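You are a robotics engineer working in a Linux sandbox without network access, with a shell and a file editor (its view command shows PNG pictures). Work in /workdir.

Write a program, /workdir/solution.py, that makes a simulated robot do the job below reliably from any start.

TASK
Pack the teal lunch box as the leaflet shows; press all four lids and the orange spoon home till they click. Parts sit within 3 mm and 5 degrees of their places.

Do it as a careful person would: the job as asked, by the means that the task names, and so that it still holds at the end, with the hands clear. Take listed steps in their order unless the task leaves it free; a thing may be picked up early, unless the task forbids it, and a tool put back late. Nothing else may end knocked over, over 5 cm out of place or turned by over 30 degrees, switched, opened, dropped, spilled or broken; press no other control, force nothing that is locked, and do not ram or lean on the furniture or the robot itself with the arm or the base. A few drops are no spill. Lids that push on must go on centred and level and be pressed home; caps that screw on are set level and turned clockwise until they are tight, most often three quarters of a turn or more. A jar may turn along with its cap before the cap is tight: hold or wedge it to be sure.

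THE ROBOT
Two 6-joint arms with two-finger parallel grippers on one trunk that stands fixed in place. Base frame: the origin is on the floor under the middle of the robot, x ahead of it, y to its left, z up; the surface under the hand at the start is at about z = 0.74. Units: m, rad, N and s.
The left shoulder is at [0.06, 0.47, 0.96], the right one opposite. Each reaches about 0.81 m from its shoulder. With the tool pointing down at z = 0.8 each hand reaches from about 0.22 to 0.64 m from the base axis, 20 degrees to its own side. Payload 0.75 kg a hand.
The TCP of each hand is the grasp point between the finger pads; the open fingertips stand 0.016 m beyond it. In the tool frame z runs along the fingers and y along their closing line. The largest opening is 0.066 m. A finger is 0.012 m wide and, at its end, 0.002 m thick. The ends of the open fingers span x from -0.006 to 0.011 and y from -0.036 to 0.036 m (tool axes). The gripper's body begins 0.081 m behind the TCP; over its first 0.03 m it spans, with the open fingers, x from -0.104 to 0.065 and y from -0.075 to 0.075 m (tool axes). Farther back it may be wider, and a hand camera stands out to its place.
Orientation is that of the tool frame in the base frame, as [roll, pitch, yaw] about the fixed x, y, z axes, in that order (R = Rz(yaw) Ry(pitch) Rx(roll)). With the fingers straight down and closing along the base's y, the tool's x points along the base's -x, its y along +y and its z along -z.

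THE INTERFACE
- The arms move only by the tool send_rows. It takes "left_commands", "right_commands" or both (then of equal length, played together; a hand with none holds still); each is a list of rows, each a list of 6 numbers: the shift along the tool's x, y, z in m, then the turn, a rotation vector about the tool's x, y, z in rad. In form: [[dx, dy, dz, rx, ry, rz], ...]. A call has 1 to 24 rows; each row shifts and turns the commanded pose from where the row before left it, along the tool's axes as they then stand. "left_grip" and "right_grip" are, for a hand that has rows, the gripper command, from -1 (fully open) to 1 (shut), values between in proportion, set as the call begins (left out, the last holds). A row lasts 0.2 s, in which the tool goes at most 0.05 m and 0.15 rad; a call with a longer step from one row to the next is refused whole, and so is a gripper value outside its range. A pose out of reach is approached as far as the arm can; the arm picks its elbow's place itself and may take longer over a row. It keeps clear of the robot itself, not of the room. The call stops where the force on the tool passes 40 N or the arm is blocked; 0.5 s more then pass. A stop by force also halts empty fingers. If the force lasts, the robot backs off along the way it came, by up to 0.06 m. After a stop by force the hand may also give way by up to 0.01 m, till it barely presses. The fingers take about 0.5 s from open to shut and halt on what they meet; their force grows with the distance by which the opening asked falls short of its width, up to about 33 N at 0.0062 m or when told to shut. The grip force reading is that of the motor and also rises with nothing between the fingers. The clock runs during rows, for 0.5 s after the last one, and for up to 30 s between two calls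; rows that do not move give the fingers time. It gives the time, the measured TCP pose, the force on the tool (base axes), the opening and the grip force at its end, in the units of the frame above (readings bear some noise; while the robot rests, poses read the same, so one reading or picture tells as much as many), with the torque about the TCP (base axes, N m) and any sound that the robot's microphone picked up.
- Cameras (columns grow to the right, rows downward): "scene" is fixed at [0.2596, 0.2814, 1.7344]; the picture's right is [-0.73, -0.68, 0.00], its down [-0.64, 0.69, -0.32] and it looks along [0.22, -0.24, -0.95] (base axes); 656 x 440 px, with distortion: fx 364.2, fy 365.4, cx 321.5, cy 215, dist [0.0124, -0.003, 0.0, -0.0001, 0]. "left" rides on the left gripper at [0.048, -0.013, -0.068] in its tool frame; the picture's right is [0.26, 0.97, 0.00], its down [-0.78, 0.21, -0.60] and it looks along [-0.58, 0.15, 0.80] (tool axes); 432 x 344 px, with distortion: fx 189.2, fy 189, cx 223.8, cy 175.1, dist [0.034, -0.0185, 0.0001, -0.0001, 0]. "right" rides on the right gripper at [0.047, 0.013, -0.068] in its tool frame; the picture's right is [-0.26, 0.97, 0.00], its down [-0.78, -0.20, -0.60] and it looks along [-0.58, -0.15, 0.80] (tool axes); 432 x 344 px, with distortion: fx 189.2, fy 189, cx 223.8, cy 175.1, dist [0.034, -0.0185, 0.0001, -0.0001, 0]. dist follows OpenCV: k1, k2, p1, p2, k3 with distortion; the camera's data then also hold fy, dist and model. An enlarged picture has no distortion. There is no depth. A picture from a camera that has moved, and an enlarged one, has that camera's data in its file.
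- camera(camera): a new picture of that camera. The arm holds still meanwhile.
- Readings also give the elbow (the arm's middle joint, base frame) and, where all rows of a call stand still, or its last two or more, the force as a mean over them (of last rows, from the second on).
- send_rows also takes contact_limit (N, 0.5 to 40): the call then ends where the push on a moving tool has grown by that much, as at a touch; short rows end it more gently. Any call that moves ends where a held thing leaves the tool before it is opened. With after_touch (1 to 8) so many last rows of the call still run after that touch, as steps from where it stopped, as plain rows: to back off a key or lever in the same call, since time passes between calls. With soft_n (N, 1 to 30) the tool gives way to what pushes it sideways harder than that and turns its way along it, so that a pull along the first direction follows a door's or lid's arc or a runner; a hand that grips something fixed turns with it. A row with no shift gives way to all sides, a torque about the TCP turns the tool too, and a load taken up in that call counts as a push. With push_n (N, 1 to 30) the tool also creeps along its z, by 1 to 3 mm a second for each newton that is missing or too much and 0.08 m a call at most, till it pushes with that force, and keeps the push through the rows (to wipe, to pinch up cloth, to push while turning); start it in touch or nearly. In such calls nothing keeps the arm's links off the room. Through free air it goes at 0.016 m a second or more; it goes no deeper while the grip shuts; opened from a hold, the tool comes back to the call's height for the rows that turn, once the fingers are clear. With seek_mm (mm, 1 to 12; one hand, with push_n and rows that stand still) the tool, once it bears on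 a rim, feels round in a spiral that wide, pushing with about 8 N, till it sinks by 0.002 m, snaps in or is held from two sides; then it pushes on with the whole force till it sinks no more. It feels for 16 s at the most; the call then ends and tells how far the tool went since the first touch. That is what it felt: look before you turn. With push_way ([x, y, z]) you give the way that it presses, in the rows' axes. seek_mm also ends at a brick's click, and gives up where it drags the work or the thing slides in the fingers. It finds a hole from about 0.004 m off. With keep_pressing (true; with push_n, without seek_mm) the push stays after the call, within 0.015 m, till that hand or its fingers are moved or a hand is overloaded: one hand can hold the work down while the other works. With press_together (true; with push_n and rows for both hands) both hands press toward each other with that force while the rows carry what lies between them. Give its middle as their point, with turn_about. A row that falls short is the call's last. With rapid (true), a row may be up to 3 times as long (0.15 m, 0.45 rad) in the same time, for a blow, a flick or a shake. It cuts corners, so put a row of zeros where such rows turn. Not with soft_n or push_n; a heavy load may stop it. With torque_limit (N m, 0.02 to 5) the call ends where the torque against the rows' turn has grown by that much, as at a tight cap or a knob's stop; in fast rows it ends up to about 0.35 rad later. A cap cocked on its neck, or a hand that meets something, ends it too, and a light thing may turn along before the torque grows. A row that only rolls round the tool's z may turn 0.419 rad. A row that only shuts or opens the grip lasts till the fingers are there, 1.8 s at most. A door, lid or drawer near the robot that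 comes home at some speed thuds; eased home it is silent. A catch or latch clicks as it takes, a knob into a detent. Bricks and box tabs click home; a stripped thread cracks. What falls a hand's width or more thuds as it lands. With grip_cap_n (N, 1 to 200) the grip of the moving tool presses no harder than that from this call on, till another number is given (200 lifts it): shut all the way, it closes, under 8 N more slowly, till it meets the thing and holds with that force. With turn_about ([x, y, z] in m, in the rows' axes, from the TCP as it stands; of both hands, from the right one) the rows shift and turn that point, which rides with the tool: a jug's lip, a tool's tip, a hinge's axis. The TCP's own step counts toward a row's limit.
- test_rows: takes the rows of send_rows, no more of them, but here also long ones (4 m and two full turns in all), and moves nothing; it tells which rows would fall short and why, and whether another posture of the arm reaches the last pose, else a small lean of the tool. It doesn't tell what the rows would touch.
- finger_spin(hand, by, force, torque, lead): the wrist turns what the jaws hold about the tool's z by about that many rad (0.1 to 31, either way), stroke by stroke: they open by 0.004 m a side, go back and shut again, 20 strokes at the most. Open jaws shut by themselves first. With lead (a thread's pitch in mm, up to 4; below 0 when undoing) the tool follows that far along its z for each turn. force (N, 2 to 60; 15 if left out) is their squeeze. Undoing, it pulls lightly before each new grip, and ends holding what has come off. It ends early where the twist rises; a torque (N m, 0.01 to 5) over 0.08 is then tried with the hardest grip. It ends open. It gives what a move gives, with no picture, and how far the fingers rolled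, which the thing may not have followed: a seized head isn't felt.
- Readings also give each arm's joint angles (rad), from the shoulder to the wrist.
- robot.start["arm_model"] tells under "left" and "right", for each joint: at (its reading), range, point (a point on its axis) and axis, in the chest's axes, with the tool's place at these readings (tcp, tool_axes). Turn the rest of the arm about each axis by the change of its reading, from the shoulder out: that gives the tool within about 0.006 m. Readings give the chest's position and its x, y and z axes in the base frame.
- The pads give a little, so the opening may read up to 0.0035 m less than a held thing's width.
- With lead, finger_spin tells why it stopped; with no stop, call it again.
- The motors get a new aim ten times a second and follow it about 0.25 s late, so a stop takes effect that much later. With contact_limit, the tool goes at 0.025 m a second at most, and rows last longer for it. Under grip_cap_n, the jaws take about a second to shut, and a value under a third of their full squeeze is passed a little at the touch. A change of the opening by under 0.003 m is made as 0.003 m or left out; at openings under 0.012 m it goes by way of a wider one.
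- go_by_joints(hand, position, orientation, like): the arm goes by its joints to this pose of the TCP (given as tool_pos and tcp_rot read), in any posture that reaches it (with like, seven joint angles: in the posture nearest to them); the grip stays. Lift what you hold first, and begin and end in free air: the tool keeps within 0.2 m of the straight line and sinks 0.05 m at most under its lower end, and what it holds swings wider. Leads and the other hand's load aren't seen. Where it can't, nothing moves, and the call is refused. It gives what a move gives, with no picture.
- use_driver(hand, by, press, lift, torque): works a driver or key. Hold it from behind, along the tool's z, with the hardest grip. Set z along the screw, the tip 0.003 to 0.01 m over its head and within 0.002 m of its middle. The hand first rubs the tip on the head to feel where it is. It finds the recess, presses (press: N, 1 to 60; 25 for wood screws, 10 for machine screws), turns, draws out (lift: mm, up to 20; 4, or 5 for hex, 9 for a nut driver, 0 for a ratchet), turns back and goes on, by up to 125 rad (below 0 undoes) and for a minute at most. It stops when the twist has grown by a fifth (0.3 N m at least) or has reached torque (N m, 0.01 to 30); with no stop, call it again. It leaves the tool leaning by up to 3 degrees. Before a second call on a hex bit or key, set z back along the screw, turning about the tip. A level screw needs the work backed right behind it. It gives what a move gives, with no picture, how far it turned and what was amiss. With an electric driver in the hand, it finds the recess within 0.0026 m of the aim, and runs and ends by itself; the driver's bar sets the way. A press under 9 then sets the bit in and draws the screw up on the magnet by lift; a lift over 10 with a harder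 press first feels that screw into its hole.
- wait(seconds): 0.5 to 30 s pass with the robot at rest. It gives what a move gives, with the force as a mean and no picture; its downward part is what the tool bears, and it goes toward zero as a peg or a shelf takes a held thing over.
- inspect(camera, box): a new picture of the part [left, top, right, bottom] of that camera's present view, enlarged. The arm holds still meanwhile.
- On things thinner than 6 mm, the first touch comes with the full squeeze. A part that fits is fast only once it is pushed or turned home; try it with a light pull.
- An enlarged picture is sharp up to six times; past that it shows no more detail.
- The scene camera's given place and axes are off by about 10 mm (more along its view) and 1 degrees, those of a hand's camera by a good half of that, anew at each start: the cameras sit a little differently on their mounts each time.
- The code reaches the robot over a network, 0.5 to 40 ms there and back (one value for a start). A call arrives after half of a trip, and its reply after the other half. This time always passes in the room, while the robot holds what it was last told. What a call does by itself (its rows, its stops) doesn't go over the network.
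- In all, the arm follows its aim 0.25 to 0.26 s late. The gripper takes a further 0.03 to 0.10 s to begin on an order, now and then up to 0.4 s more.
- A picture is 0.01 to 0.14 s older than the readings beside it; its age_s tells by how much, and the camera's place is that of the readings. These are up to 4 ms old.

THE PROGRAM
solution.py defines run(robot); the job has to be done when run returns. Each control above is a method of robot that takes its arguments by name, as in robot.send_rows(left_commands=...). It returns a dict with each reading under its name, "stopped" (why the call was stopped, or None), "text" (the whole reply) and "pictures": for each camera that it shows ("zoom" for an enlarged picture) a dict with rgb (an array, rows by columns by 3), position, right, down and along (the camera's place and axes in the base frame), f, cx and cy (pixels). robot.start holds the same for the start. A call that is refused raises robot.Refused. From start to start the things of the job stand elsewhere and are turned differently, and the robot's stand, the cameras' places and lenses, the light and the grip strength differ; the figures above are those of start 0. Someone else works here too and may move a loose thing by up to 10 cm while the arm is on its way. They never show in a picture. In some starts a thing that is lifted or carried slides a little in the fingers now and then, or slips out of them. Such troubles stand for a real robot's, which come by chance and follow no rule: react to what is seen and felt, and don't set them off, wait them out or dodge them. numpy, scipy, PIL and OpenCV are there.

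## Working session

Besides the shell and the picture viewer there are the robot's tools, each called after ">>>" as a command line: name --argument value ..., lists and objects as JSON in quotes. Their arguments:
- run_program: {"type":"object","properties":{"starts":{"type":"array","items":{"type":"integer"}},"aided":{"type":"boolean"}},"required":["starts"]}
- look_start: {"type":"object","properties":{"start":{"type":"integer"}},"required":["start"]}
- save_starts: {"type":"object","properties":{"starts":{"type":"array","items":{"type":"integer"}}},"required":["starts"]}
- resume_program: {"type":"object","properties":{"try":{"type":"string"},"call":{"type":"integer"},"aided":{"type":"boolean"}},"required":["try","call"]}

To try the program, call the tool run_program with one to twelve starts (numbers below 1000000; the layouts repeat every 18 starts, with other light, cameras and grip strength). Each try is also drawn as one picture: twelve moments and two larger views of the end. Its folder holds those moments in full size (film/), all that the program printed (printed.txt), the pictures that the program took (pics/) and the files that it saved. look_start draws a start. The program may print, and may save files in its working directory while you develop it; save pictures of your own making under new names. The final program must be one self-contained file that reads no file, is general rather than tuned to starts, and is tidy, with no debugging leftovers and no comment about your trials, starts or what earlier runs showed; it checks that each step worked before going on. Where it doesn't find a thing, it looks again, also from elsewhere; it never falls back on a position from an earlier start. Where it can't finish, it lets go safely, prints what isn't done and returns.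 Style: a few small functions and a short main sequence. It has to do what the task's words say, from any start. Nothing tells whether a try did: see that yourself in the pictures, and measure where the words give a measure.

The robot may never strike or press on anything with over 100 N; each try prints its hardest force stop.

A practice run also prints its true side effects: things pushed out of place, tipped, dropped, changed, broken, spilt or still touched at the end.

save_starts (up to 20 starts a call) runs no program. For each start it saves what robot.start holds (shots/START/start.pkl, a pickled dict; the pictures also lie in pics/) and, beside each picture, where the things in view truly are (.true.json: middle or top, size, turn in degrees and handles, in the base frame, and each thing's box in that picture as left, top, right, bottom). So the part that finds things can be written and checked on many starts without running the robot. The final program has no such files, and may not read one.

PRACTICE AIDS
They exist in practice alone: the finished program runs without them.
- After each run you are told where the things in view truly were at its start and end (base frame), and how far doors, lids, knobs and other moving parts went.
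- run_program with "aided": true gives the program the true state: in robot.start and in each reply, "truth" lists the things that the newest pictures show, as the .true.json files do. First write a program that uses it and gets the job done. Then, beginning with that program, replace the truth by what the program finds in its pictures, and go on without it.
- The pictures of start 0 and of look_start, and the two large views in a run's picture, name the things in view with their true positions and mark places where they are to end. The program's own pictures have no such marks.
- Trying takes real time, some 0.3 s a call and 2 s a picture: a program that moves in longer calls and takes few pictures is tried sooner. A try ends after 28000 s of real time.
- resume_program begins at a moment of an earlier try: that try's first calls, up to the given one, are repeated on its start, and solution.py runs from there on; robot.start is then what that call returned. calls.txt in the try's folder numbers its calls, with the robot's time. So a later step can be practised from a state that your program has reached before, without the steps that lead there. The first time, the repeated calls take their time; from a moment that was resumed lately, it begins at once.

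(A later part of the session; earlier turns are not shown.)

```bash
cd /workdir && ls && wc -l src/*.py && cat src/60_plan.py
```

```text
__pycache__
dev
judge
lg
mk
p
pics
runs
shots
show
solution.py
src
src_019
src_021
src_024
src_025
src_026
src_028
src_033
src_035
src_035pre
src_037
src_039
src_040
src_042
start0
tr
   124 src/10_basics.py
   215 src/20_shapes.py
   289 src/30_vision.py
   397 src/40_arm.py
   198 src/50_bench.py
   239 src/60_plan.py
   471 src/70_work.py
    98 src/80_jobs.py
    22 src/90_main.py
  2053 total


# ---------------------------------------------------------------- choosing grips, and a stand for the box

class Grips:
    """Ways to hold a thing: tool poses in its frame, by spot and lean and then by roll. Each spot is x, y, z, yaw and a cost.

    A thing ends square to the pads, whatever the roll with which it was taken.
    """

    def __init__(self, width, spots, leans=(0, -10, 12, 24, 35), rolls=((0, 0),)):
        tools, costs = [], []
        for (x, y, z, yaw, cost), lean, (roll, extra) in product(spots, leans, rolls):
            rotation = about_z(yaw * DEG) @ about_x(roll * DEG) @ about_y(np.pi - lean * DEG)
            tools.append(pose(np.array([x, y, z + 4.8 * np.sin(abs(lean) * DEG)]) * MM - rotation @ TIP, rotation))
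            costs.append(cost + extra * np.cos(lean * DEG) + (lean / 28) ** 2 + 0.5 * (lean < 0))
        self.tools, self.costs = np.reshape(tools, (-1, len(rolls), 4, 4)), np.reshape(costs, (-1, len(rolls)))
        self.held = self.tools[:, :1]
        self.width, self.wide, self.loose = width * MM, min(max(width + 11, 20) * MM, WIDE_OPEN), max(width + 3, 13) * MM


def along(z, *spots):
    """Spots to grip along a thing, from either side; each is given as x and a cost."""
    return [(x, 0, z, yaw, cost) for x, cost in spots for yaw in (0, 180)]


def around(tools, thing, place):
    """Those tool poses on a thing at this place, for each of its symmetries."""
    return place @ thing.symmetries @ tools[..., None, :, :]


@dataclass(eq=False)
class Job:
    """One part to pack. Its seat is a pose on its host; the gates are poses on the way in, from the seat."""
    thing: Body
    hand: Hand
    host: Body
    seat: np.ndarray
    grips: Grips
    gates: tuple
    play: float = 1.2 * MM  # how closely the first gate has to be met
    slack: float = 4.5 * MM  # how far beside its seat it may seem to be
    drop: float = 1 * MM  # from how high above its seat it may be let go
    sway: float = 0  # how far it is swayed on its way to the last gate but one, to find its slots
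    squeeze: float = 200
    stroke: float = 0  # how far it has to be pressed till it clicks
    held_home: bool = False  # whether it is pressed home before it is let go
    soft: bool = False  # whether nothing guides it to its seat
    stray: float = 0  # from how far beside its seat it is dragged there, rather than taken again
    covers: bool = False  # whether it hides its seat from the cameras
    rocks: bool = False  # whether it lies rolled aside where it leans on something
    origin: tuple = None  # what it was taken from, and its pose on that
    clicks: int = 0  # how many clicks had been heard when it was last brought to its seat
    error: float = 0  # how far beside its seat it was seen to lie
    leeway: float = 0  # what is added to the slack, after attempts that have failed
    done: bool = False

    @property
    def place(self):
        return self.host.pose @ self.seat

    def misfit(self):
        """How far the thing is from its place: sideways, upward and in its tilt."""
        thing, relative = self.thing, inv(self.place) @ self.thing.pose
        x, y, z = apply(relative, thing.middle) - thing.middle
        twist = abs(wrap(yaw_of(relative), thing.period)) * (thing.period > np.pi / 2)
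        beside_slot = (abs(y) + twist * thing.radius) * thing.thin
        return max(norm((x, y, twist * max(thing.radius / 2, 33 * MM))), beside_slot), z, np.arccos(min(relative[2, 2], 1))

    def clicked(self):
        return self.stroke > 0 and self.hand.robot.clicks > self.clicks

    def seated(self, slack):
        aside, height, tilt = self.misfit()
        return aside < slack + self.leeway and height < self.stroke + (7 if self.soft else 3.5) * MM and tilt < 6 * DEG

    def settle(self, height=0):
        """Sets the thing upright in the map, so high above its seat."""
        thing = self.thing
        thing.local = flat(*apply(thing.local, thing.middle)[:2], self.seat[2, 3] + height, yaw_of(thing.local))


def crowding(bodies, tools, hull, drop):
    """What it costs that the gripper comes close to bodies, and how far above these tool poses it has to stay."""
    middle = tools[..., :3, 3].reshape(-1, 3).mean(0)
    rise, near = (Relief(bodies, middle, margin).depth(tools, hull).clip(0) for margin in (0.7 * MM, 3.5 * MM))
    return 2 * (rise / drop) ** 2 + UNFIT * (rise > drop) + np.minimum((near - rise) / (8 * MM), 2), rise


def clearing(bench, thing):
    """A short shift that gives room to a thing that lies against something; none if it lies free."""
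    shifts = np.array(sorted(grid((44 * MM, 44 * MM, 0), 4 * MM), key=norm))
    points = apply(raised(thing.pose, 1.5 * MM), thing.pieces[0].edges(8 * MM))
    reliefs = [Relief(bench.standing(but=thing), thing.pose[:3, 3], margin * MM) for margin in (2.5, 6, 8, 10)]
    room = sum((relief.at(points + shifts[:, None]) < points[:, 2]).all(1) for relief in reliefs)
    return shifts[0 if room[0] else room.argmax()]


def pick_costs(bench, job):
    tools, packed = around(job.grips.tools, job.thing, job.thing.pose), bench.box in job.thing.chain()
    hull = job.hand.hull(job.grips.loose if packed else job.grips.wide)
    cost, rise = crowding(bench.standing(but=job.thing), tools, hull, job.drop if packed and not job.soft else 1.5 * MM)
    return cost + job.hand.strain(tools, fine=False) + job.grips.costs[..., None], rise


def place_costs(bench, job, tools, leeway=0):
    return crowding(bench.standing(but=job.thing), tools, job.hand.hull(job.grips.loose - leeway), job.drop + leeway)


def choose_grip(bench, job):
    """The grip that serves best both to take a thing and to put it in, and how it then holds the thing."""
    grips, (taking, rises) = job.grips, pick_costs(bench, job)
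    tools = around(grips.held, job.thing, job.place)
    totals = taking + (place_costs(bench, job, tools)[0] + job.hand.strain(tools)).min(2, keepdims=True)
    best = grip, roll, symmetry = np.unravel_index(totals.argmin(), totals.shape)
    if totals[best] >= UNFIT:
        job.thing.found = False
        raise Trouble("no grip reaches both the thing and its place")
    job.thing.local = job.thing.local @ job.thing.symmetries[symmetry]
    return raised(grips.tools[grip, roll], rises[best]), raised(grips.held[grip, 0], rises[best])


def choose_seat(bench, job):
    """Which way round a held thing goes in best, and how far above its seat the fingers have to let go."""
    tools, inward = around(inv(job.thing.local), job.thing, job.place), job.hand.shoulder - job.place[:3, 3]
    cost, rise = place_costs(bench, job, tools, (1 if job.soft else 3) * MM)
    cost = cost + job.hand.strain(pose(0.012 * inward) @ tools, fine=False)
    best = (cost - 0.3 * tools[:, :3, 0] @ job.hand.tool.pose[:3, 0]).argmin()
    if cost[best] >= UNFIT:
        raise BadHold("its place can't be reached as it is held")
    return job.thing.symmetries[best], rise[best]


def choose_turn(bench, job):
    """For a thing that has tipped over: the job of setting it on the board a quarter turn on, and its new frame in its old one.

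    It is taken by a corner with a leaning tool, which then leans over to the other side. If there is no room for that,
    it is only moved to where there is.
    """
    def costs_at(frames, grips):
        tools = frames[:, None] @ grips.held[:, 0]
        return crowding(others, tools, job.hand.hull(grips.wide), 1.5 * MM)[0] + job.hand.strain(tools) + grips.costs[:, 0]

    board, others, (length, width, height) = bench.trays[0], bench.standing(but=job.thing), np.ptp(job.thing.points, axis=0) / MM
    corners = along(height - 16, (16 - length / 2, 0)) + along(height - 11, (14 - length / 2, 1))
    leaning, plain = Grips(width, corners, (-55, -45, -35, 35, 45, 55)), Grips(width, along(height - 12, (0, 0), (15, 1)))
    leaning.costs += UNFIT * (leaning.tools[..., 0, 2] < 0)
    places = board.pose @ [at(x, y, 4, yaw) for x, y, yaw in product((-40, 0, 40), (20, 60), range(0, 360, 30))]
    taken = Relief(others, board.pose[:3, 3], 55 * MM).at(places[:, :3, 3]) > TABLE + 6 * MM
    quarter = at(length / 2, 0, height / 2, tilt=-90) @ at(yaw=90 * (height < width))
    onward = (costs_at(places, leaning) + costs_at(places @ inv(quarter), leaning).min(0)).min(1) + 3 * UNFIT * taken
    for grips, change in (leaning, quarter), (plain, at()):
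        turning = replace(job, host=board, grips=grips, drop=3 * MM)
        costs = (pick_costs(bench, turning)[0].min((1, 2)) + costs_at(places @ inv(change), grips)).min(1)
        turning.seat = inv(board.pose) @ places[(costs + onward).argmin()] @ inv(change)
        if costs.min() < UNFIT / 3:
            break
    return turning, change


def choose_pinch(bench, job):
    """The best grip on the top of a packed thing for which there is room both where it lies and on its seat.

    Gives the tool's pose at both these places, and the opening with which the fingers get down there.
    """
    hand, thing, options = job.hand, job.thing, []
    seat = min(job.place @ thing.symmetries, key=lambda place: abs(yaw_of(inv(thing.pose) @ place)))
    relief, skin = Relief(bench.standing(but=thing), seat[:3, 3], 0.7 * MM), thing.pieces[0].edges(2 * MM)
    for upright, cost in zip(PINCHES.tools.reshape(-1, 4, 4), PINCHES.costs.ravel()):
        points = apply(inv(upright), skin) - TIP
        _, across, down = points[np.abs(points[:, 0]) < 6 * MM].T
        for depth, room in product((4, 6, 8, 10, 13), (3, 5, 8)):
            between = across[down < down.min() + depth * MM]
            tool = upright @ pose((0, (between.min() + between.max()) / 2, down.min() + depth * MM))
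            tools, width = np.array([around(tool, thing, place) for place in (thing.pose, seat)]), np.ptp(between)
            blocked = relief.depth(tools, hand.hull(width + room * MM)).max(0).clip(0)
            costs = (1.5 * blocked + 0.6 * (np.ptp(across) - width)) / MM + 12 / depth + 8 / room + hand.strain(tools[0], fine=False)
            options.append((cost + costs.min(), *tools[:, costs.argmin()], width + room * MM))
    cost, *best = min(options, key=lambda option: option[0])
    if cost >= UNFIT:
        raise Trouble(f"the fingers have no room at the {thing.name}")
    return best


def rehearse(bench, jobs):
    """Packs the box in thought. Gives for each job its tool poses in the box's frame, and their costs apart from the reach."""
    before, options = [(job.thing.local, job.thing.parent) for job in jobs], []
    for job in jobs:
        tools = around(job.grips.held, job.thing, job.place)
        costs = pick_costs(bench, job)[0].min((1, 2), keepdims=True) + place_costs(bench, job, tools)[0]
        options.append((inv(bench.box.pose) @ tools[costs < UNFIT], costs[costs < UNFIT]))
        job.thing.local, job.thing.parent = job.seat, job.host
    for job, (local, parent) in zip(jobs, before):
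        job.thing.local, job.thing.parent = local, parent
    return options


def free_stands(bench):
    """The poses to which the box can be slid in a straight way, its present one first."""
    box, relief = bench.box, Relief(bench.standing(but=bench.box), bench.box.pose[:3, 3], 5 * MM)
    steps = grid((0.22, 0.09, 90 * DEG), (0.012, 0.008, 6 * DEG))
    steps, rim = steps[steps[:, 0] < 0.03], Piece(block((-113, 113), (-78, 78), (2, 3))).edges(20 * MM)
    for share in (1, 0.8, 0.6, 0.4, 0.2):
        stands = np.tile(box.pose, (len(steps), 1, 1))
        stands[:, :2, 3] += share * steps[:, :2]
        stands[:, :3, :3] = Rotation.from_euler("z", share * steps[:, 2:]).as_matrix() @ box.pose[:3, :3]
        steps = steps[relief.depth(stands, rim * (0.93 + 0.07 * share, 0.93 + 0.07 * share, 1)) < 0]
    return np.array([moved(box.pose, np.array([x, y, 0, 0, 0, yaw])) for x, y, yaw in [(0, 0, 0), *steps]])


def choose_stand(bench, jobs):
    """A better stand for the box, with the hand and the grip to slide it there; None if it stands well enough."""
    box, stands = bench.box, free_stands(bench)
    board, tray = (apply(tray.pose, tray.points)[:, 1] for tray in bench.trays)
    midway = (board.min() + tray.max()) / 2
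    totals, urgent = np.zeros(len(stands)), list(takewhile(lambda job: job.hand is jobs[0].hand, jobs))
    for job, (tools, costs) in zip(jobs, rehearse(bench, jobs)):
        ways = [cost + job.hand.strain(stands @ tool) for tool, cost in zip(tools, costs)]
        best = np.min(ways + [np.full(len(stands), UNFIT)], axis=0)
        if job is jobs[0]:  # if no stand serves it, the box is brought to where it has room to turn
            totals += best + (best == UNFIT) * (2 * UNFIT + 0.3 * np.abs(stands[:, 1, 3] - midway) / MM)
        else:
            totals += np.minimum(best, 20) * (1 if job in urgent else 0.35)
    grips, slides = HANDLE_GRIPS if bench.lid.parent is box else WALL_GRIPS, []
    tools, others = grips.tools[:, 0], [thing for thing in bench.standing() if thing is not box]
    costs = grips.costs[:, 0] + crowding(others, box.pose @ tools, bench.left.hull(grips.wide), 2 * MM)[0]
    for hand in bench.hands:
        ways = costs + sum(hand.strain(place @ tools, fine=False) for place in (box.pose, stands[:, None]))
        effort = 2.5 + 0.5 * len(bench.family(box)) + ways.min(1) + np.abs([yaw_of(stand @ inv(box.pose)) for stand in stands])
        best = (totals + effort + 9 * UNFIT * (effort >= UNFIT)).argmin()
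        if effort[best] < UNFIT:
            slides.append((totals[best] + effort[best], (hand, tools[ways[best].argmin()], grips, stands[best])))
    return min([(totals[0], None)] + slides, key=lambda entry: entry[0])[1]


WALL_GRIPS = Grips(3, [(x, y, 48, yaw, 0) for x in (-75, -35, 35, 75) for y in (-77.5, 77.5) for yaw in (0, 180)]
                   + [(x, y, 48, yaw, 0) for x in (-112.5, 112.5) for y in (-40, 48) for yaw in (90, 270)])
HANDLE_GRIPS = Grips(16, [(0, 0, 64, yaw, 0) for yaw in (0, 180)])
PINCHES = Grips(0, [(0, 0, 30, 0, 0)], (0, 12, 24), [(roll, abs(roll) / 15) for roll in range(-21, 22, 7)])
```

```bash
cd /workdir && cat src/70_work.py
```

```text
# ---------------------------------------------------------------- moving and looking

VIEWS = ((0.55, 65, 0), (0.42, 72, 25), (0.42, 55, -25), (0.45, 85, 0))  # distance, elevation and bearing


def above(bench, hand, tool, margin, gap):
    """That tool pose over the given one in which hand and load stay gap above all that is within margin of them."""
    depth = Relief(bench.standing(), tool[:3, 3], margin).depth(tool, hand.hull())
    return raised(tool, max(depth + gap, 0))


def travel(bench, hand, goal):
    """Goes to goal over the top of all things."""
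    tops = [apply(thing.pose, thing.points)[:, 2].max() for thing in bench.standing() if thing.radius < 0.3]
    ceiling, hull = max(tops + [TABLE + 0.06]) + 0.032, hand.hull()
    start, end = (raised(tool, max(ceiling - apply(tool, hull)[:, 2].min(), 0)) for tool in (hand.tool.pose, goal))
    hand.trim[:] = 0
    hand.go(start, end, goal, speed=FAST)
    hand.restart()


def snap(eyes, *things):
    """Pictures by these eyes; one that is far from the things takes a close-up of them."""
    points = np.vstack([apply(thing.pose, thing.points) for thing in things])
    return {eye: eye.picture(points if norm(points.mean(0) - eye.tool.pose[:3, 3]) > 0.2 else None) for eye in eyes}


def watch(bench, hand):
    """Takes an empty hand aside, to where its camera has the box in view."""
    goal = hand.view(bench.box.pose[:3, 3] + (0, 0, 0.12), 0.39, 29)
    if not hand.load and norm(offset(hand.tool.pose, goal)[:3]) > 0.04:
        travel(bench, hand, goal)
        if bench.box.found:
            bench.adjust(snap([hand], bench.box), bench.box)


def viewpoints(bench, middle, overhead, earlier=0):
    """Gives eyes that have middle in view: the overhead one on demand, then the nearer empty hand from several sides.

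    After each earlier search it begins with another side.
    """
    for hand in bench.hands:
        watch(bench, hand)
    if overhead:
        yield bench.overhead
    hand = min(bench.hands, key=lambda hand: norm(hand.shoulder - middle) + (hand.load is not None))
    hand.grip(WIDE_OPEN)
    for view in np.roll(VIEWS, earlier, axis=0):
        travel(bench, hand, hand.view(middle, *view))
        yield hand


def identify(bench, thing, pictures, middle, reach, likely, least):
    """Looks for a thing in one picture: first in the likely places, then anywhere within reach of middle.

    One that has been lost may lie on any of its faces.
    """
    def clarity(tipped, least=np.inf):
        thing.lie(tipped)
        bench.choose(thing, pictures, bench.candidates(thing, *pictures.values(), middle, reach), ROUGH + thing.askew, least)
        return thing.clarity

    likely = [place for place in likely if len(bench.vacant(thing, place[None, :3, 3]))]
    if not bench.choose(thing, pictures, likely, STANDING, 0.4, lead=10 * (thing.ends > 1)):
        clarity(max(range(len(thing.shapes)), key=clarity) if thing.lost and thing.shapes[1:] else 0, least)
    if thing.found and thing.radius > 0.1:
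        bench.adjust(pictures, loose={thing: STANDING if likely else ROUGH})


def seek(bench, things, middle, reach, holders=()):
    """Looks for things around middle from one viewpoint after another. Holders gives likely places, by a thing's name.

    Some look alike, so all are first only rated, and those that show most clearly then claim their places first.
    """
    size = min(thing.radius for thing in things)
    for eye in viewpoints(bench, middle, overhead=size > 0.13, earlier=max(things[0].lost - 1, 0)):
        pictures = {eye: eye.picture(middle + grid((1, 1, 0), 1) * (reach + size / 2))}
        for thing, match in bench.adjust(pictures).items():
            thing.found &= not (thing in things and match.count > 20 and match.share < 0.4)
        for least in (np.inf, 0.55)[len(things) == 1:]:
            for thing in sorted(things, key=lambda thing: -thing.clarity):
                if not thing.found:
                    identify(bench, thing, pictures, middle, reach, dict(holders).get(thing.name, ()), least)
        loose = [thing for thing in bench.standing() if bench.box not in thing.chain()]
        for one, other in combinations(loose, 2):
            if one.resembles(other) and {one, other} & set(things):
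                bench.tell_apart((one, other), pictures[eye])
        if all(thing.found for thing in things):
            return True
    return False


def look_down(bench, thing, reach, least):
    """Looks for a thing from close above where the map has it: so it shows best in the box, or when it has tipped over."""
    middle = np.r_[thing.pose[:2, 3], TABLE]
    bench.left.grip(WIDE_OPEN)
    travel(bench, bench.left, bench.left.view(middle, 0.24, 88))
    pictures, thing.found = {bench.left: bench.left.picture()}, False
    bench.adjust(pictures)
    identify(bench, thing, pictures, middle, reach, (), least)


def find_again(bench, thing):
    """Looks for a thing that is not where the map has it: nearby first, then farther around."""
    def in_box():
        return (np.abs(inv(bench.box.pose) @ thing.pose)[:2, 3] < (0.11, 0.075)).all()

    thing.attach(None)
    thing.found, thing.lost, middle, yaw = False, thing.lost + 1, np.r_[thing.pose[:2, 3], TABLE], yaw_of(thing.pose)
    if thing.radius < 0.06 and not thing.thin and in_box():
        look_down(bench, thing, 0.05, 0.55)
    if not thing.found and any(seek(bench, [thing], middle, reach) for reach in (0.13, 0.3)) and thing.shapes[1:]:
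        look_down(bench, thing, 0.04, 0.45)
    if not thing.found:
        raise Trouble(f"the {thing.name} is not to be found")
    if (thing.ends > 1 or thing in bench.trays) and np.cos(yaw_of(thing.pose) - yaw) < 0:
        thing.local = thing.local @ at(yaw=180)
    if thing not in [bench.box] + bench.trays:
        thing.attach(bench.box if in_box() else min(bench.trays, key=lambda tray: norm((tray.pose - thing.pose)[:3, 3])))


def take_stock(bench):
    """Looks from above whether all things are where the map has them, and finds those that aren't."""
    for hand in bench.hands:
        watch(bench, hand)
    for base in [bench.box] + bench.trays:
        pictures = snap([bench.overhead], base)
        matches = bench.adjust(pictures, base) if base.found else {}
        if total(matches, bench.family(base)).share < 0.35:
            find_again(bench, base)
            pictures = snap([bench.overhead], base)
            matches = bench.adjust(pictures, base)
        for thing in bench.family(base)[1:]:
            if thing in matches and matches[thing].count > 25 and matches[thing].share < 0.25 and base in bench.trays:
                place = bench.nudged(thing, pictures[bench.overhead], thing.local)
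                thing.found = bench.choose(thing, pictures, [place], STANDING, 0.4) > 0
    for thing in bench.kit:
        if not thing.found:
            find_again(bench, thing)


def require(bench, matches, thing, least):
    """Counts a thing as lost unless it and what it carries have shown in the pictures."""
    if max(matches[thing].share, total(matches, bench.family(thing)).share) < least:
        thing.found = False
        raise Trouble(f"the {thing.name} is not where it was")


# ---------------------------------------------------------------- handling things

FIRM = 36  # N, the hardest push for a part that clicks


def reach_for(bench, hand, thing, grip, opening, play):
    """Brings the fingers to a pose on a thing, after two looks from close by."""
    watch(bench, bench.other(hand))
    hand.grip(WIDE_OPEN)
    travel(bench, hand, above(bench, hand, thing.pose @ grip, 25 * MM, 25 * MM))
    for first in (True, False):
        pictures = snap([hand], thing)
        require(bench, bench.adjust(pictures, thing), thing, 0.4)
        if thing.ends > 1 and thing is not bench.box:  # the box's ends are best told apart from overhead
            if bench.choose(thing, pictures, [thing.local, thing.local @ at(yaw=180)], PACKED, lead=10) > 1:
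                raise Trouble(f"the {thing.name} lies the other way round")
        gate = above(bench, hand, raised(thing.pose @ grip, 10 * MM), 7 * MM, 6 * MM)
        if first or hand.miss(gate, TIP) > play:
            hand.approach(raised(gate, 12 * MM), gate, thing.pose @ grip, TIP, play)
    hand.grip(opening)
    if not hand.lower(TIP, thing.pose @ grip) or hand.miss(thing.pose @ grip, TIP) > 4 * MM:
        raise Trouble(f"the fingers did not get down to the {thing.name}")


def take(bench, hand, thing, grip, grips, squeeze=200):
    reach_for(bench, hand, thing, grip, grips.loose if bench.box in thing.chain()[1:] else grips.wide, 2 * MM)
    hand.grip(0, squeeze)
    if not hand.holds(grips.width):
        thing.found = False
        raise Trouble(f"the fingers did not close on the {thing.name} as they should")


def let_go(bench, hand, opening):
    """Opens the fingers a little, and draws them up along their pads till they are clear."""
    held = hand.width
    for more in (4 * MM, 7 * MM):
        if hand.width < held + 2.5 * MM:
            hand.grip(max(opening, held + more))
    hand.load, across = None, hand.tool.pose[:3, 1]
    hand.shift(pose(14 * MM * ((0, 0, 1) - across[2] * across)) @ hand.tool.pose, TIP)
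    hand.go(above(bench, hand, hand.tool.pose, 10 * MM, 20 * MM))


def slide_box(bench, hand, grip, grips, stand):
    """Slides the box over the table, and looks where it has ended."""
    box = bench.box
    try:
        take(bench, hand, box, grip, grips)
        way = [moved(box.pose, share * offset(box.pose, stand)) for share in (0.35, 0.7, 1)]
        box.attach(hand.tool)
        *stops, goal = way @ inv(box.local)
        hand.go(*stops, goal)
        hand.go(pose((goal - hand.tool.pose)[:3, 3]) @ goal)  # the box's drag holds the soft arm back
    finally:
        box.local, box.parent = flat(*box.pose[:2, 3], TABLE, yaw_of(box.pose)), None
        hand.relax()
        let_go(bench, hand, grips.loose)
    find_again(bench, box)


def stand_box(bench, jobs):
    """Brings the box to where both hands reach their places in it, unless it stands there."""
    for _ in range(3):
        slide = choose_stand(bench, jobs)
        if not slide:
            break
        slide_box(bench, *slide)


def fetch(bench, job):
    """Takes a thing and lifts it clear."""
    hand, thing = job.hand, job.thing
    grip, hold = choose_grip(bench, job)
    take(bench, hand, thing, grip, job.grips, job.squeeze)
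    job.done = False
    away = clearing(bench, thing) if job.rocks and thing.parent in bench.trays else np.zeros(3)
    if thing.parent in bench.trays:
        job.origin = thing.parent, inv(thing.parent.pose) @ pose(away) @ thing.pose
    miss = apply(inv(hand.tool.pose) @ thing.pose @ grip, TIP) - TIP
    square, tray = thing.pose @ hold @ pose(-miss * (1, 0, 1)), thing.parent
    thing.local, thing.parent, hand.load = pose(miss * (1, 0, 1)) @ inv(hold), hand.tool, thing
    if abs(grip[2, 1] - hold[2, 1]) > 0.05 and tray in bench.trays:
        hand.go(square, speed=SLOW)  # what is taken askew jams in its holder; at full stretch the tray comes along a little
        tray.local = pose((apply(hand.tool.pose, TIP) - apply(square, TIP)) * (1, 1, 0)) @ tray.local
    hand.go(raised(hand.tool.pose, 25 * MM), speed=SLOW)
    if away.any():
        raise BadHold(f"the {thing.name} lay against something, and has to be laid flat first")


def check_load(bench, job):
    """Sees how the held thing lies in the fingers and to its host.

    What shows badly is taken as it was last seen: a host that is covered, and glossy food that mirrors the box's walls.
    """
    hand, thing, base = job.hand, job.thing, job.host.chain()[-1]
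    if not hand.holds(job.grips.width):
        raise Trouble(f"the {thing.name} has slipped out")
    pictures = snap([*bench.hands, bench.overhead] if job.covers else bench.hands, base, thing)
    fixed = [base, bench.other(hand), bench.overhead] if job.covers else []
    mirrors = [thing] if job.soft and base is bench.box and job.misfit()[1] < 42 * MM else []
    matches = bench.adjust(pictures, base, fixed=fixed + mirrors)
    if matches[thing].share < (0.48 if mirrors else 0.7) and bench.has_slid(hand, pictures):
        bench.adjust(pictures, base, fixed=fixed)
        raise Trouble(f"the {thing.name} has slid in the fingers")
    if not job.covers or job.misfit()[1] > 18 * MM:
        require(bench, matches, base, 0.25)


def aim(bench, job, tool, step, onward, play):
    """Brings the held thing to a step from its seat, and looks whether it is there."""
    hand = job.hand
    for _ in range(3):
        spot = apply(job.thing.local, job.thing.middle)
        hand.approach(above(bench, hand, raised(tool(step), 12 * MM), 4 * MM, 8 * MM), tool(step), tool(onward), spot, play)
        check_load(bench, job)
        if hand.miss(tool(step), spot) < 1.4 * play:
            break


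def insert(bench, job):
    """Brings the held thing to its first gate, and lowers it through the others. Tells whether it has got to its seat."""
    hand, thing, (way_round, rise) = job.hand, job.thing, choose_seat(bench, job)
    far_end = at(yaw=180 * (thing.ends > 1 and job.place[:3, 0] @ (job.place[:3, 3] - hand.shoulder) < 0))
    end = pose((0, 0, rise + (1.5 if job.soft else -1.5) * MM))
    steps = [far_end @ step @ far_end for step in job.gates] + [end]  # the far end first, so that no joint has to turn back

    def tool(step):
        return job.place @ step @ way_round @ inv(thing.local)

    clear = raised(steps[0], (above(bench, hand, tool(steps[0]), 6 * MM, 6 * MM) - tool(steps[0]))[2, 3])
    onward = steps[2] if len(steps) > 2 else raised(end, 4 * MM)
    aim(bench, job, tool, clear, clear if job.soft else onward, 2.5 * MM)
    for good in (1.2, 1.7, 0) if job.soft else (0,):
        aim(bench, job, tool, steps[0], onward, job.play)
        spot, way, free = apply(thing.local, thing.middle), [tool(step) for step in steps[1:]], True
        if job.sway:
            hand.lower(spot, *way[:-3])
            hand.wriggle(spot, way[-3], job.sway * job.place[:3, 1])
        if way:
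            free = hand.lower(spot, *way[-2 * (job.sway > 0):])
            check_load(bench, job)
        aside, height, tilt = job.misfit()
        if aside < good * MM or not free:
            break
    most = (job.drop if job.soft and free else rise) + job.stroke + 4.5 * MM
    return aside < job.slack + job.leeway and height < most and (tilt < 1.1 * DEG or not job.covers)


def deliver(bench, job):
    """Puts the held thing on its seat, and lets go."""
    hand, thing, job.clicks = job.hand, job.thing, bench.robot.clicks
    watch(bench, bench.other(hand))
    if job.covers:
        require(bench, bench.adjust(snap([bench.other(hand), bench.overhead], job.host), job.host), job.host, 0.4)
    hover = job.place @ (job.gates or [at()])[0] @ choose_seat(bench, job)[0] @ inv(thing.local)
    travel(bench, hand, above(bench, hand, hover, 25 * MM, 32 * MM))
    check_load(bench, job)
    if not insert(bench, job) and not job.clicked():
        raise Trouble(f"the {thing.name} did not go down on to its seat")
    if job.held_home:
        hand.press(FIRM, apply(thing.local, thing.middle))
        if not job.clicked():
            raise Trouble(f"the {thing.name} did not click")
    elif not job.soft:
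        hand.relax()
    thing.attach(job.host)
    job.settle(job.stroke * (not job.clicked()))
    let_go(bench, hand, job.grips.loose)


def check_seat(bench, job):
    """Looks where a thing has come to lie. If nothing guides it, a look from straight above decides between that and the map."""
    thing, base, expected = job.thing, job.host.chain()[-1], job.thing.local
    job.hand.grip(WIDE_OPEN)
    matches = bench.adjust(snap(bench.hands, base), base, {thing: RELEASED})
    if job.clicked():
        thing.local, job.done = job.seat @ at(yaw=yaw_of(inv(job.seat) @ thing.local) / DEG * (thing.period < np.pi)), True
        return
    require(bench, matches, thing, 0.3)
    if job.soft and job.seated(job.stray):
        job.settle()
        seen = thing.local
        travel(bench, job.hand, job.hand.view(apply(thing.pose, thing.middle), 0.2, 88))
        bench.adjust(snap([job.hand], base), base, {thing: STANDING})
        thing.local = flat(*np.median([expected, seen, thing.local], axis=0)[:3, 3], yaw_of(thing.local))
        job.error = job.misfit()[0]
    if not job.seated(job.stray or job.slack):
        raise Trouble(f"the {thing.name} does not sit right")
    if not job.stroke:
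        job.settle()
        job.done = job.seated(job.slack)


def tamp(bench, job):
    """Presses a thing home with the shut fingertips."""
    hand, thing = job.hand, job.thing
    top = apply(thing.pose, (*apply(job.grips.tools[0, 0], TIP)[:2], thing.points[:, 2].max()))
    goal = pose(top - apply(hand.tool.pose, TIP)) @ hand.tool.pose
    hand.grip(0)
    hand.approach(raised(goal, 22 * MM), raised(goal, 10 * MM), goal, TIP, 1.5 * MM)
    hand.lower(TIP, goal)
    hand.press(FIRM, TIP)
    hand.go(above(bench, hand, hand.tool.pose, 10 * MM, 20 * MM))


def nudge(bench, job):
    """Pinches the top of food that lies beside its seat, and drags it there."""
    hand, box, (start, goal, opening) = job.hand, bench.box, choose_pinch(bench, job)
    start, goal, dragged = inv(box.pose) @ [start, goal, goal @ inv(start) @ job.thing.pose]
    reach_for(bench, hand, box, start, opening, 1 * MM)
    hand.grip(0, 5)
    hand.lower(TIP, *[hand.tool.pose @ inv(start) @ goal] * 5, urge=6 * MM)
    job.thing.local = dragged
    let_go(bench, hand, opening)


def put_back(bench, job):
    """Sets the held thing down where it came from."""
    host, seat = job.origin
    plain = dict(gates=(at(z=22),), slack=4.5 * MM, sway=0, stroke=0, held_home=False, covers=False)
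    deliver(bench, replace(job, host=host, seat=seat, **plain))


def carry_back(bench, job):
    """Takes the held thing to above where it came from."""
    hand, (host, seat) = job.hand, job.origin
    travel(bench, hand, raised(pose((host.pose @ seat - job.thing.pose)[:3, 3]) @ hand.tool.pose, 0.07))


def recover(bench, job):
    """After a mishap: frees the hand from what it touches, and finds what has been lost."""
    hand, thing = job.hand, job.thing
    slipped = hand.load and not hand.holds(job.grips.width)
    if slipped:
        thing.attach(None)
        hand.load, thing.found = None, False
    if hand.load:
        tilt = np.cross(thing.pose[:3, 2], (0, 0, 1)).clip(-0.1, 0.1)
        if job.sway and job.misfit()[0] < 10 * MM:  # what is wedged askew comes free when its low end is raised
            hand.go(raised(about(thing.pose[:3, 3], turn(tilt)), norm(tilt) * thing.radius) @ hand.tool.pose, speed=SLOW)
        hand.go(above(bench, hand, raised(hand.tool.pose, 10 * MM), 6 * MM, 10 * MM))
    else:
        hand.grip(max(hand.width + 3 * MM, job.grips.loose))
        hand.go(above(bench, hand, raised(hand.tool.pose, 30 * MM), 10 * MM, 20 * MM))
    if slipped and job.misfit()[0] < 10 * MM and not job.soft:
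        hand.grip(WIDE_OPEN)
        thing.attach(job.host)
        bench.choose(thing, snap(bench.hands, job.host), [raised(job.seat, job.stroke)], RELEASED, 0.65)
    lost = not all(other.found for other in bench.kit)
    if hand.load and (lost or job.covers):
        carry_back(bench, job)
    if lost:
        take_stock(bench)


def set_down(bench, job):
    """After a mishap, sets down what is still held: on the place that it came from if that can be done, or else beside it."""
    hand = job.hand
    with suppress(Trouble):
        recover(bench, job)
        if hand.load:
            put_back(bench, job)
    if hand.load:
        carry_back(bench, job)
        clearance = -Relief(bench.standing(), hand.tool.pose[:3, 3], 0).depth(hand.tool.pose, hand.hull())
        hand.lower(TIP, raised(hand.tool.pose, -clearance))
        job.thing.attach(None)
        job.thing.found = False
        let_go(bench, hand, job.grips.loose)


def turn_over(bench, job):
    """Takes a thing that has tipped over, and sets it on the board a quarter turn nearer to upright."""
    thing, (turning, change) = job.thing, choose_turn(bench, job)
    fetch(bench, turning)
    thing.local, turning.origin = thing.local @ change, (turning.host, turning.seat @ change)
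    thing.lie(thing.tipped - int(change[2, 2] < 0.5))
    try:
        put_back(bench, turning)
    except Trouble:
        set_down(bench, turning)
        raise


def attempt(bench, job, rest, anew):
    """Tries once to get a part on to its seat. If it is still held, it is first set down and taken anew on demand."""
    if job.hand.load and anew:
        with suppress(BadHold):
            put_back(bench, job)
    for _ in range(3):
        if job.thing.tipped:
            turn_over(bench, job)
    if job.thing.tipped:
        raise Trouble(f"the {job.thing.name} does not stand upright")
    if not job.hand.load and (anew and not job.soft or not job.seated(job.stray or job.slack)):
        stand_box(bench, [job] + rest)
        fetch(bench, job)
    if job.hand.load:
        deliver(bench, job)
    check_seat(bench, job)
    for help_home in [nudge] * 4 if job.soft else [tamp] * 2:
        if not job.done:
            help_home(bench, job)
            check_seat(bench, job)
    if not job.done:
        raise BadHold(f"the {job.thing.name} does not go home")


def pack(bench, job, rest):
    """Gets one part on to its seat, in as many attempts as it takes. The rest are the jobs still to come."""
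    mishap = None
    for number in range(12):
        try:
            if mishap:
                recover(bench, job)
            attempt(bench, job, rest, anew=isinstance(mishap, BadHold) or number % 4 == 3)
            return
        except Trouble as trouble:
            print(f"{job.thing.name}: {trouble}")
            mishap, job.leeway = trouble, 0.2 * MM * number
    raise Trouble(f"the {job.thing.name} could not be packed")
```

```bash
cd /workdir && cat src/80_jobs.py src/90_main.py
```

```text
# ---------------------------------------------------------------- the leaflet

ROLLS = ((0, 0), (5, 1), (-5, 1), (10, 4), (-10, 4), (16, 9), (-16, 9))  # of a grip, in degrees, with their costs


def divider_jobs(bench):
    def job(thing, seat, spots, gates):
        grips = Grips(3, along(30, *spots), (0, 12, 24, 35, 43, 51), ROLLS)
        return Job(thing, bench.right, bench.box, seat, grips, gates, play=0.8 * MM, drop=15 * MM, sway=2.2 * MM)

    long = bench.add("long divider", divider_shape(221, (3, 9, 35, 41)), ends=2, thin=True)
    gates = (*(at(x, 0, z, tilt=2) for x, z in ((-2.2, 61), (-1.8, 56), (1.2, 49), (0.8, 39))), at(z=29))
    jobs = [job(long, at(0, 12.5, 4.3), ((-20, 0), (-55, 0.8), (65, 1)), gates)]
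    gates = tuple(at(x, 0, z) for x, z in ((2, 56), (2, 50), (-1, 49), (0, 36), (0, 27)))
    for x in (6, 38):
        short = bench.add("short divider", divider_shape(86), 180, thin=True)
        jobs.append(job(short, at(x, -32.5, 4.3, 90), ((0, 0), (16, 0.5), (-16, 0.5), (30, 1.5), (-30, 1.5)), gates))
    return jobs


def pot_jobs(bench):
    pots = {colour: bench.add(f"{colour} {filling} pot", pot_shape(colour), 15)
            for colour, filling in (("green", "guacamole"), ("red", "salsa"), ("yellow", "queso"))}
    jobs = [Job(pot, bench.left, bench.box, at(x, 45, 4.3), Grips(48.5, [(0, 0, 25, 0, 0)]), (at(z=12),), drop=4 * MM)
            for pot, x in zip(pots.values(), (-70, 0, 70))]
    for colour, pot in pots.items():
        lid, grips = bench.add(f"{colour} pot lid", pot_lid_shape(colour), 15), Grips(57, [(0, 0, 2.5, 0, 0)])
        jobs.append(Job(lid, bench.left, pot, at(z=32), grips, (at(z=24),), play=0.8 * MM, stroke=4 * MM))
    return jobs


def food_jobs(bench):
    def job(thing, seat, grips, gates, stray=12 * MM, **more):
        return Job(thing, bench.left, bench.box, seat, grips, gates, slack=2.3 * MM, soft=True, stray=stray, **more)

    grips = Grips(36, [(x, 0, 18, 0, abs(x) / 3) for x in (0, -12, 12)])
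    jobs = [job(bench.add("foil burrito", burrito_shape(), 180), at(-53.2, y, 4.3), grips, (),
                stray=50 * MM, play=0.7 * MM, drop=40 * MM, squeeze=5, rocks=True) for y in (-54.3, -10.8)]
    ice = bench.add("blue ice pack", ice_shape(72, 20, 45), 180, fallen=(ice_shape(45, 20, 72), ice_shape(72, 45, 20)))
    mandarin = bench.add("mandarin", mandarin_shape(), 15)
    return jobs + [job(ice, at(22, -32.5, 4.3, 90), Grips(20, [(0, 0, 37, 0, 0)]), (at(z=50),), drop=10 * MM),
                   job(mandarin, at(75.2, -32.5, 4.3), Grips(50, [(0, 0, 14, 0, 0)]), (at(z=56),), drop=10 * MM, squeeze=5)]


def closing_jobs(bench):
    spoon = bench.add("orange spoon", spoon_shape())
    lid_grips = Grips(16, along(12, (0, 0), (15, 1), (-15, 1)), rolls=ROLLS[:3])
    spoon_grips = Grips(12, along(3, (-20, 0), (-10, 0.5), (-30, 0.5)), rolls=ROLLS[:3])
    return [Job(bench.lid, bench.right, bench.box, at(z=52), lid_grips, (at(z=9),),
                play=0.6 * MM, slack=1.6 * MM, stroke=1 * MM, held_home=True, covers=True),
            Job(spoon, bench.right, bench.lid, at(21.2, -50, 9), spoon_grips, (at(z=13),),
                play=0.7 * MM, slack=4 * MM, stroke=2.5 * MM, held_home=True)]


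def list_jobs(bench):
    """The parts in the leaflet's order, with their places in the box. Its y leads to the side with the three rings."""
    return divider_jobs(bench) + pot_jobs(bench) + food_jobs(bench) + closing_jobs(bench)


def find_tray(bench, hand, tray):
    """Finds a tray on a hand's side of the box. An arm may hide much of it from above, so the hand takes a second look."""
    if not any(seek(bench, [tray], bench.box.pose[:3, 3] - (0.04, 0.28 * hand.sign, 0), reach) for reach in (0.12, 0.2)):
        raise Trouble(f"the {tray.name} is not to be found")
    travel(bench, hand, hand.view(tray.pose[:3, 3], *VIEWS[0]))
    pictures = {hand: hand.picture()}
    bench.adjust(pictures)
    if bench.choose(tray, pictures, [tray.local] + bench.candidates(tray, pictures[hand], tray.pose[:3, 3], 0.12), lead=5) > 1:
        bench.adjust(pictures, loose={tray: ROUGH})
    tray.local = max((tray.local @ turned for turned in tray.symmetries), key=lambda place: place[0, 1])


def survey(bench, jobs):
    """Finds the box, the board and the tray, and the parts on these."""
    for hand in bench.hands:
        stops = viewpoints(bench, bench.box.pose[:3, 3] - (0, 0.1 * hand.sign, 0), overhead=True)
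        if not (hand.find_mount() or any(hand.find_mount() for _ in stops)):
            raise Trouble(f"the {hand.side} camera does not see its fingers")
    if not any(seek(bench, [bench.box], bench.box.pose[:3, 3], reach) for reach in (0.16, 0.3)):
        raise Trouble("the box is not to be found")
    for hand, name, width, colour in ((bench.left, "board", 228, "wood"), (bench.right, "tray", 268, "dark")):
        tray, parts = bench.add(name, tray_shape(width, colour), 180), [job.thing for job in jobs if job.hand is hand]
        find_tray(bench, hand, tray)
        bench.trays.append(tray)
        surroundings = bench.add("surroundings", surroundings_shape(width, -hand.sign))
        surroundings.parent, surroundings.found = tray, True
        holders = {"long divider": [tray.pose @ at(0, 85, 4, yaw) for yaw in (0, 180)],
                   "short divider": [tray.pose @ at(x, 142, 4) for x in (60, -60)]}
        if not any(seek(bench, parts, tray.pose[:3, 3], reach, holders) for reach in (0.18, 0.3)):
            raise Trouble("not found: " + ", ".join(part.name for part in parts if not part.found))
        for one, twin in combinations(parts, 2):
            if one.name == twin.name:
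                one.local, twin.local = sorted((one.local, twin.local), key=lambda place: norm(place[:3, 3] - hand.shoulder))
        for part in parts:
            part.attach(tray)
    for hand in bench.hands:
        bench.adjust(snap([hand], bench.box))


# ---------------------------------------------------------------- the whole job

def run(robot):
    bench = Bench(robot)
    jobs = list_jobs(bench)
    try:
        survey(bench, jobs)
        for number, job in enumerate(jobs):
            pack(bench, job, jobs[number + 1:])
    except Trouble as trouble:
        print(f"Giving up: {trouble}.")
    for job in jobs:
        if job.hand.load is job.thing:
            with suppress(Trouble):
                set_down(bench, job)
    for hand in bench.hands:
        with suppress(Trouble):
            watch(bench, hand)
    undone = [job.thing.name for job in jobs if not job.done or job.error > 3 * MM]
    print("Not done: " + ", ".join(undone) if undone else "The lunch box is packed and closed.")
```

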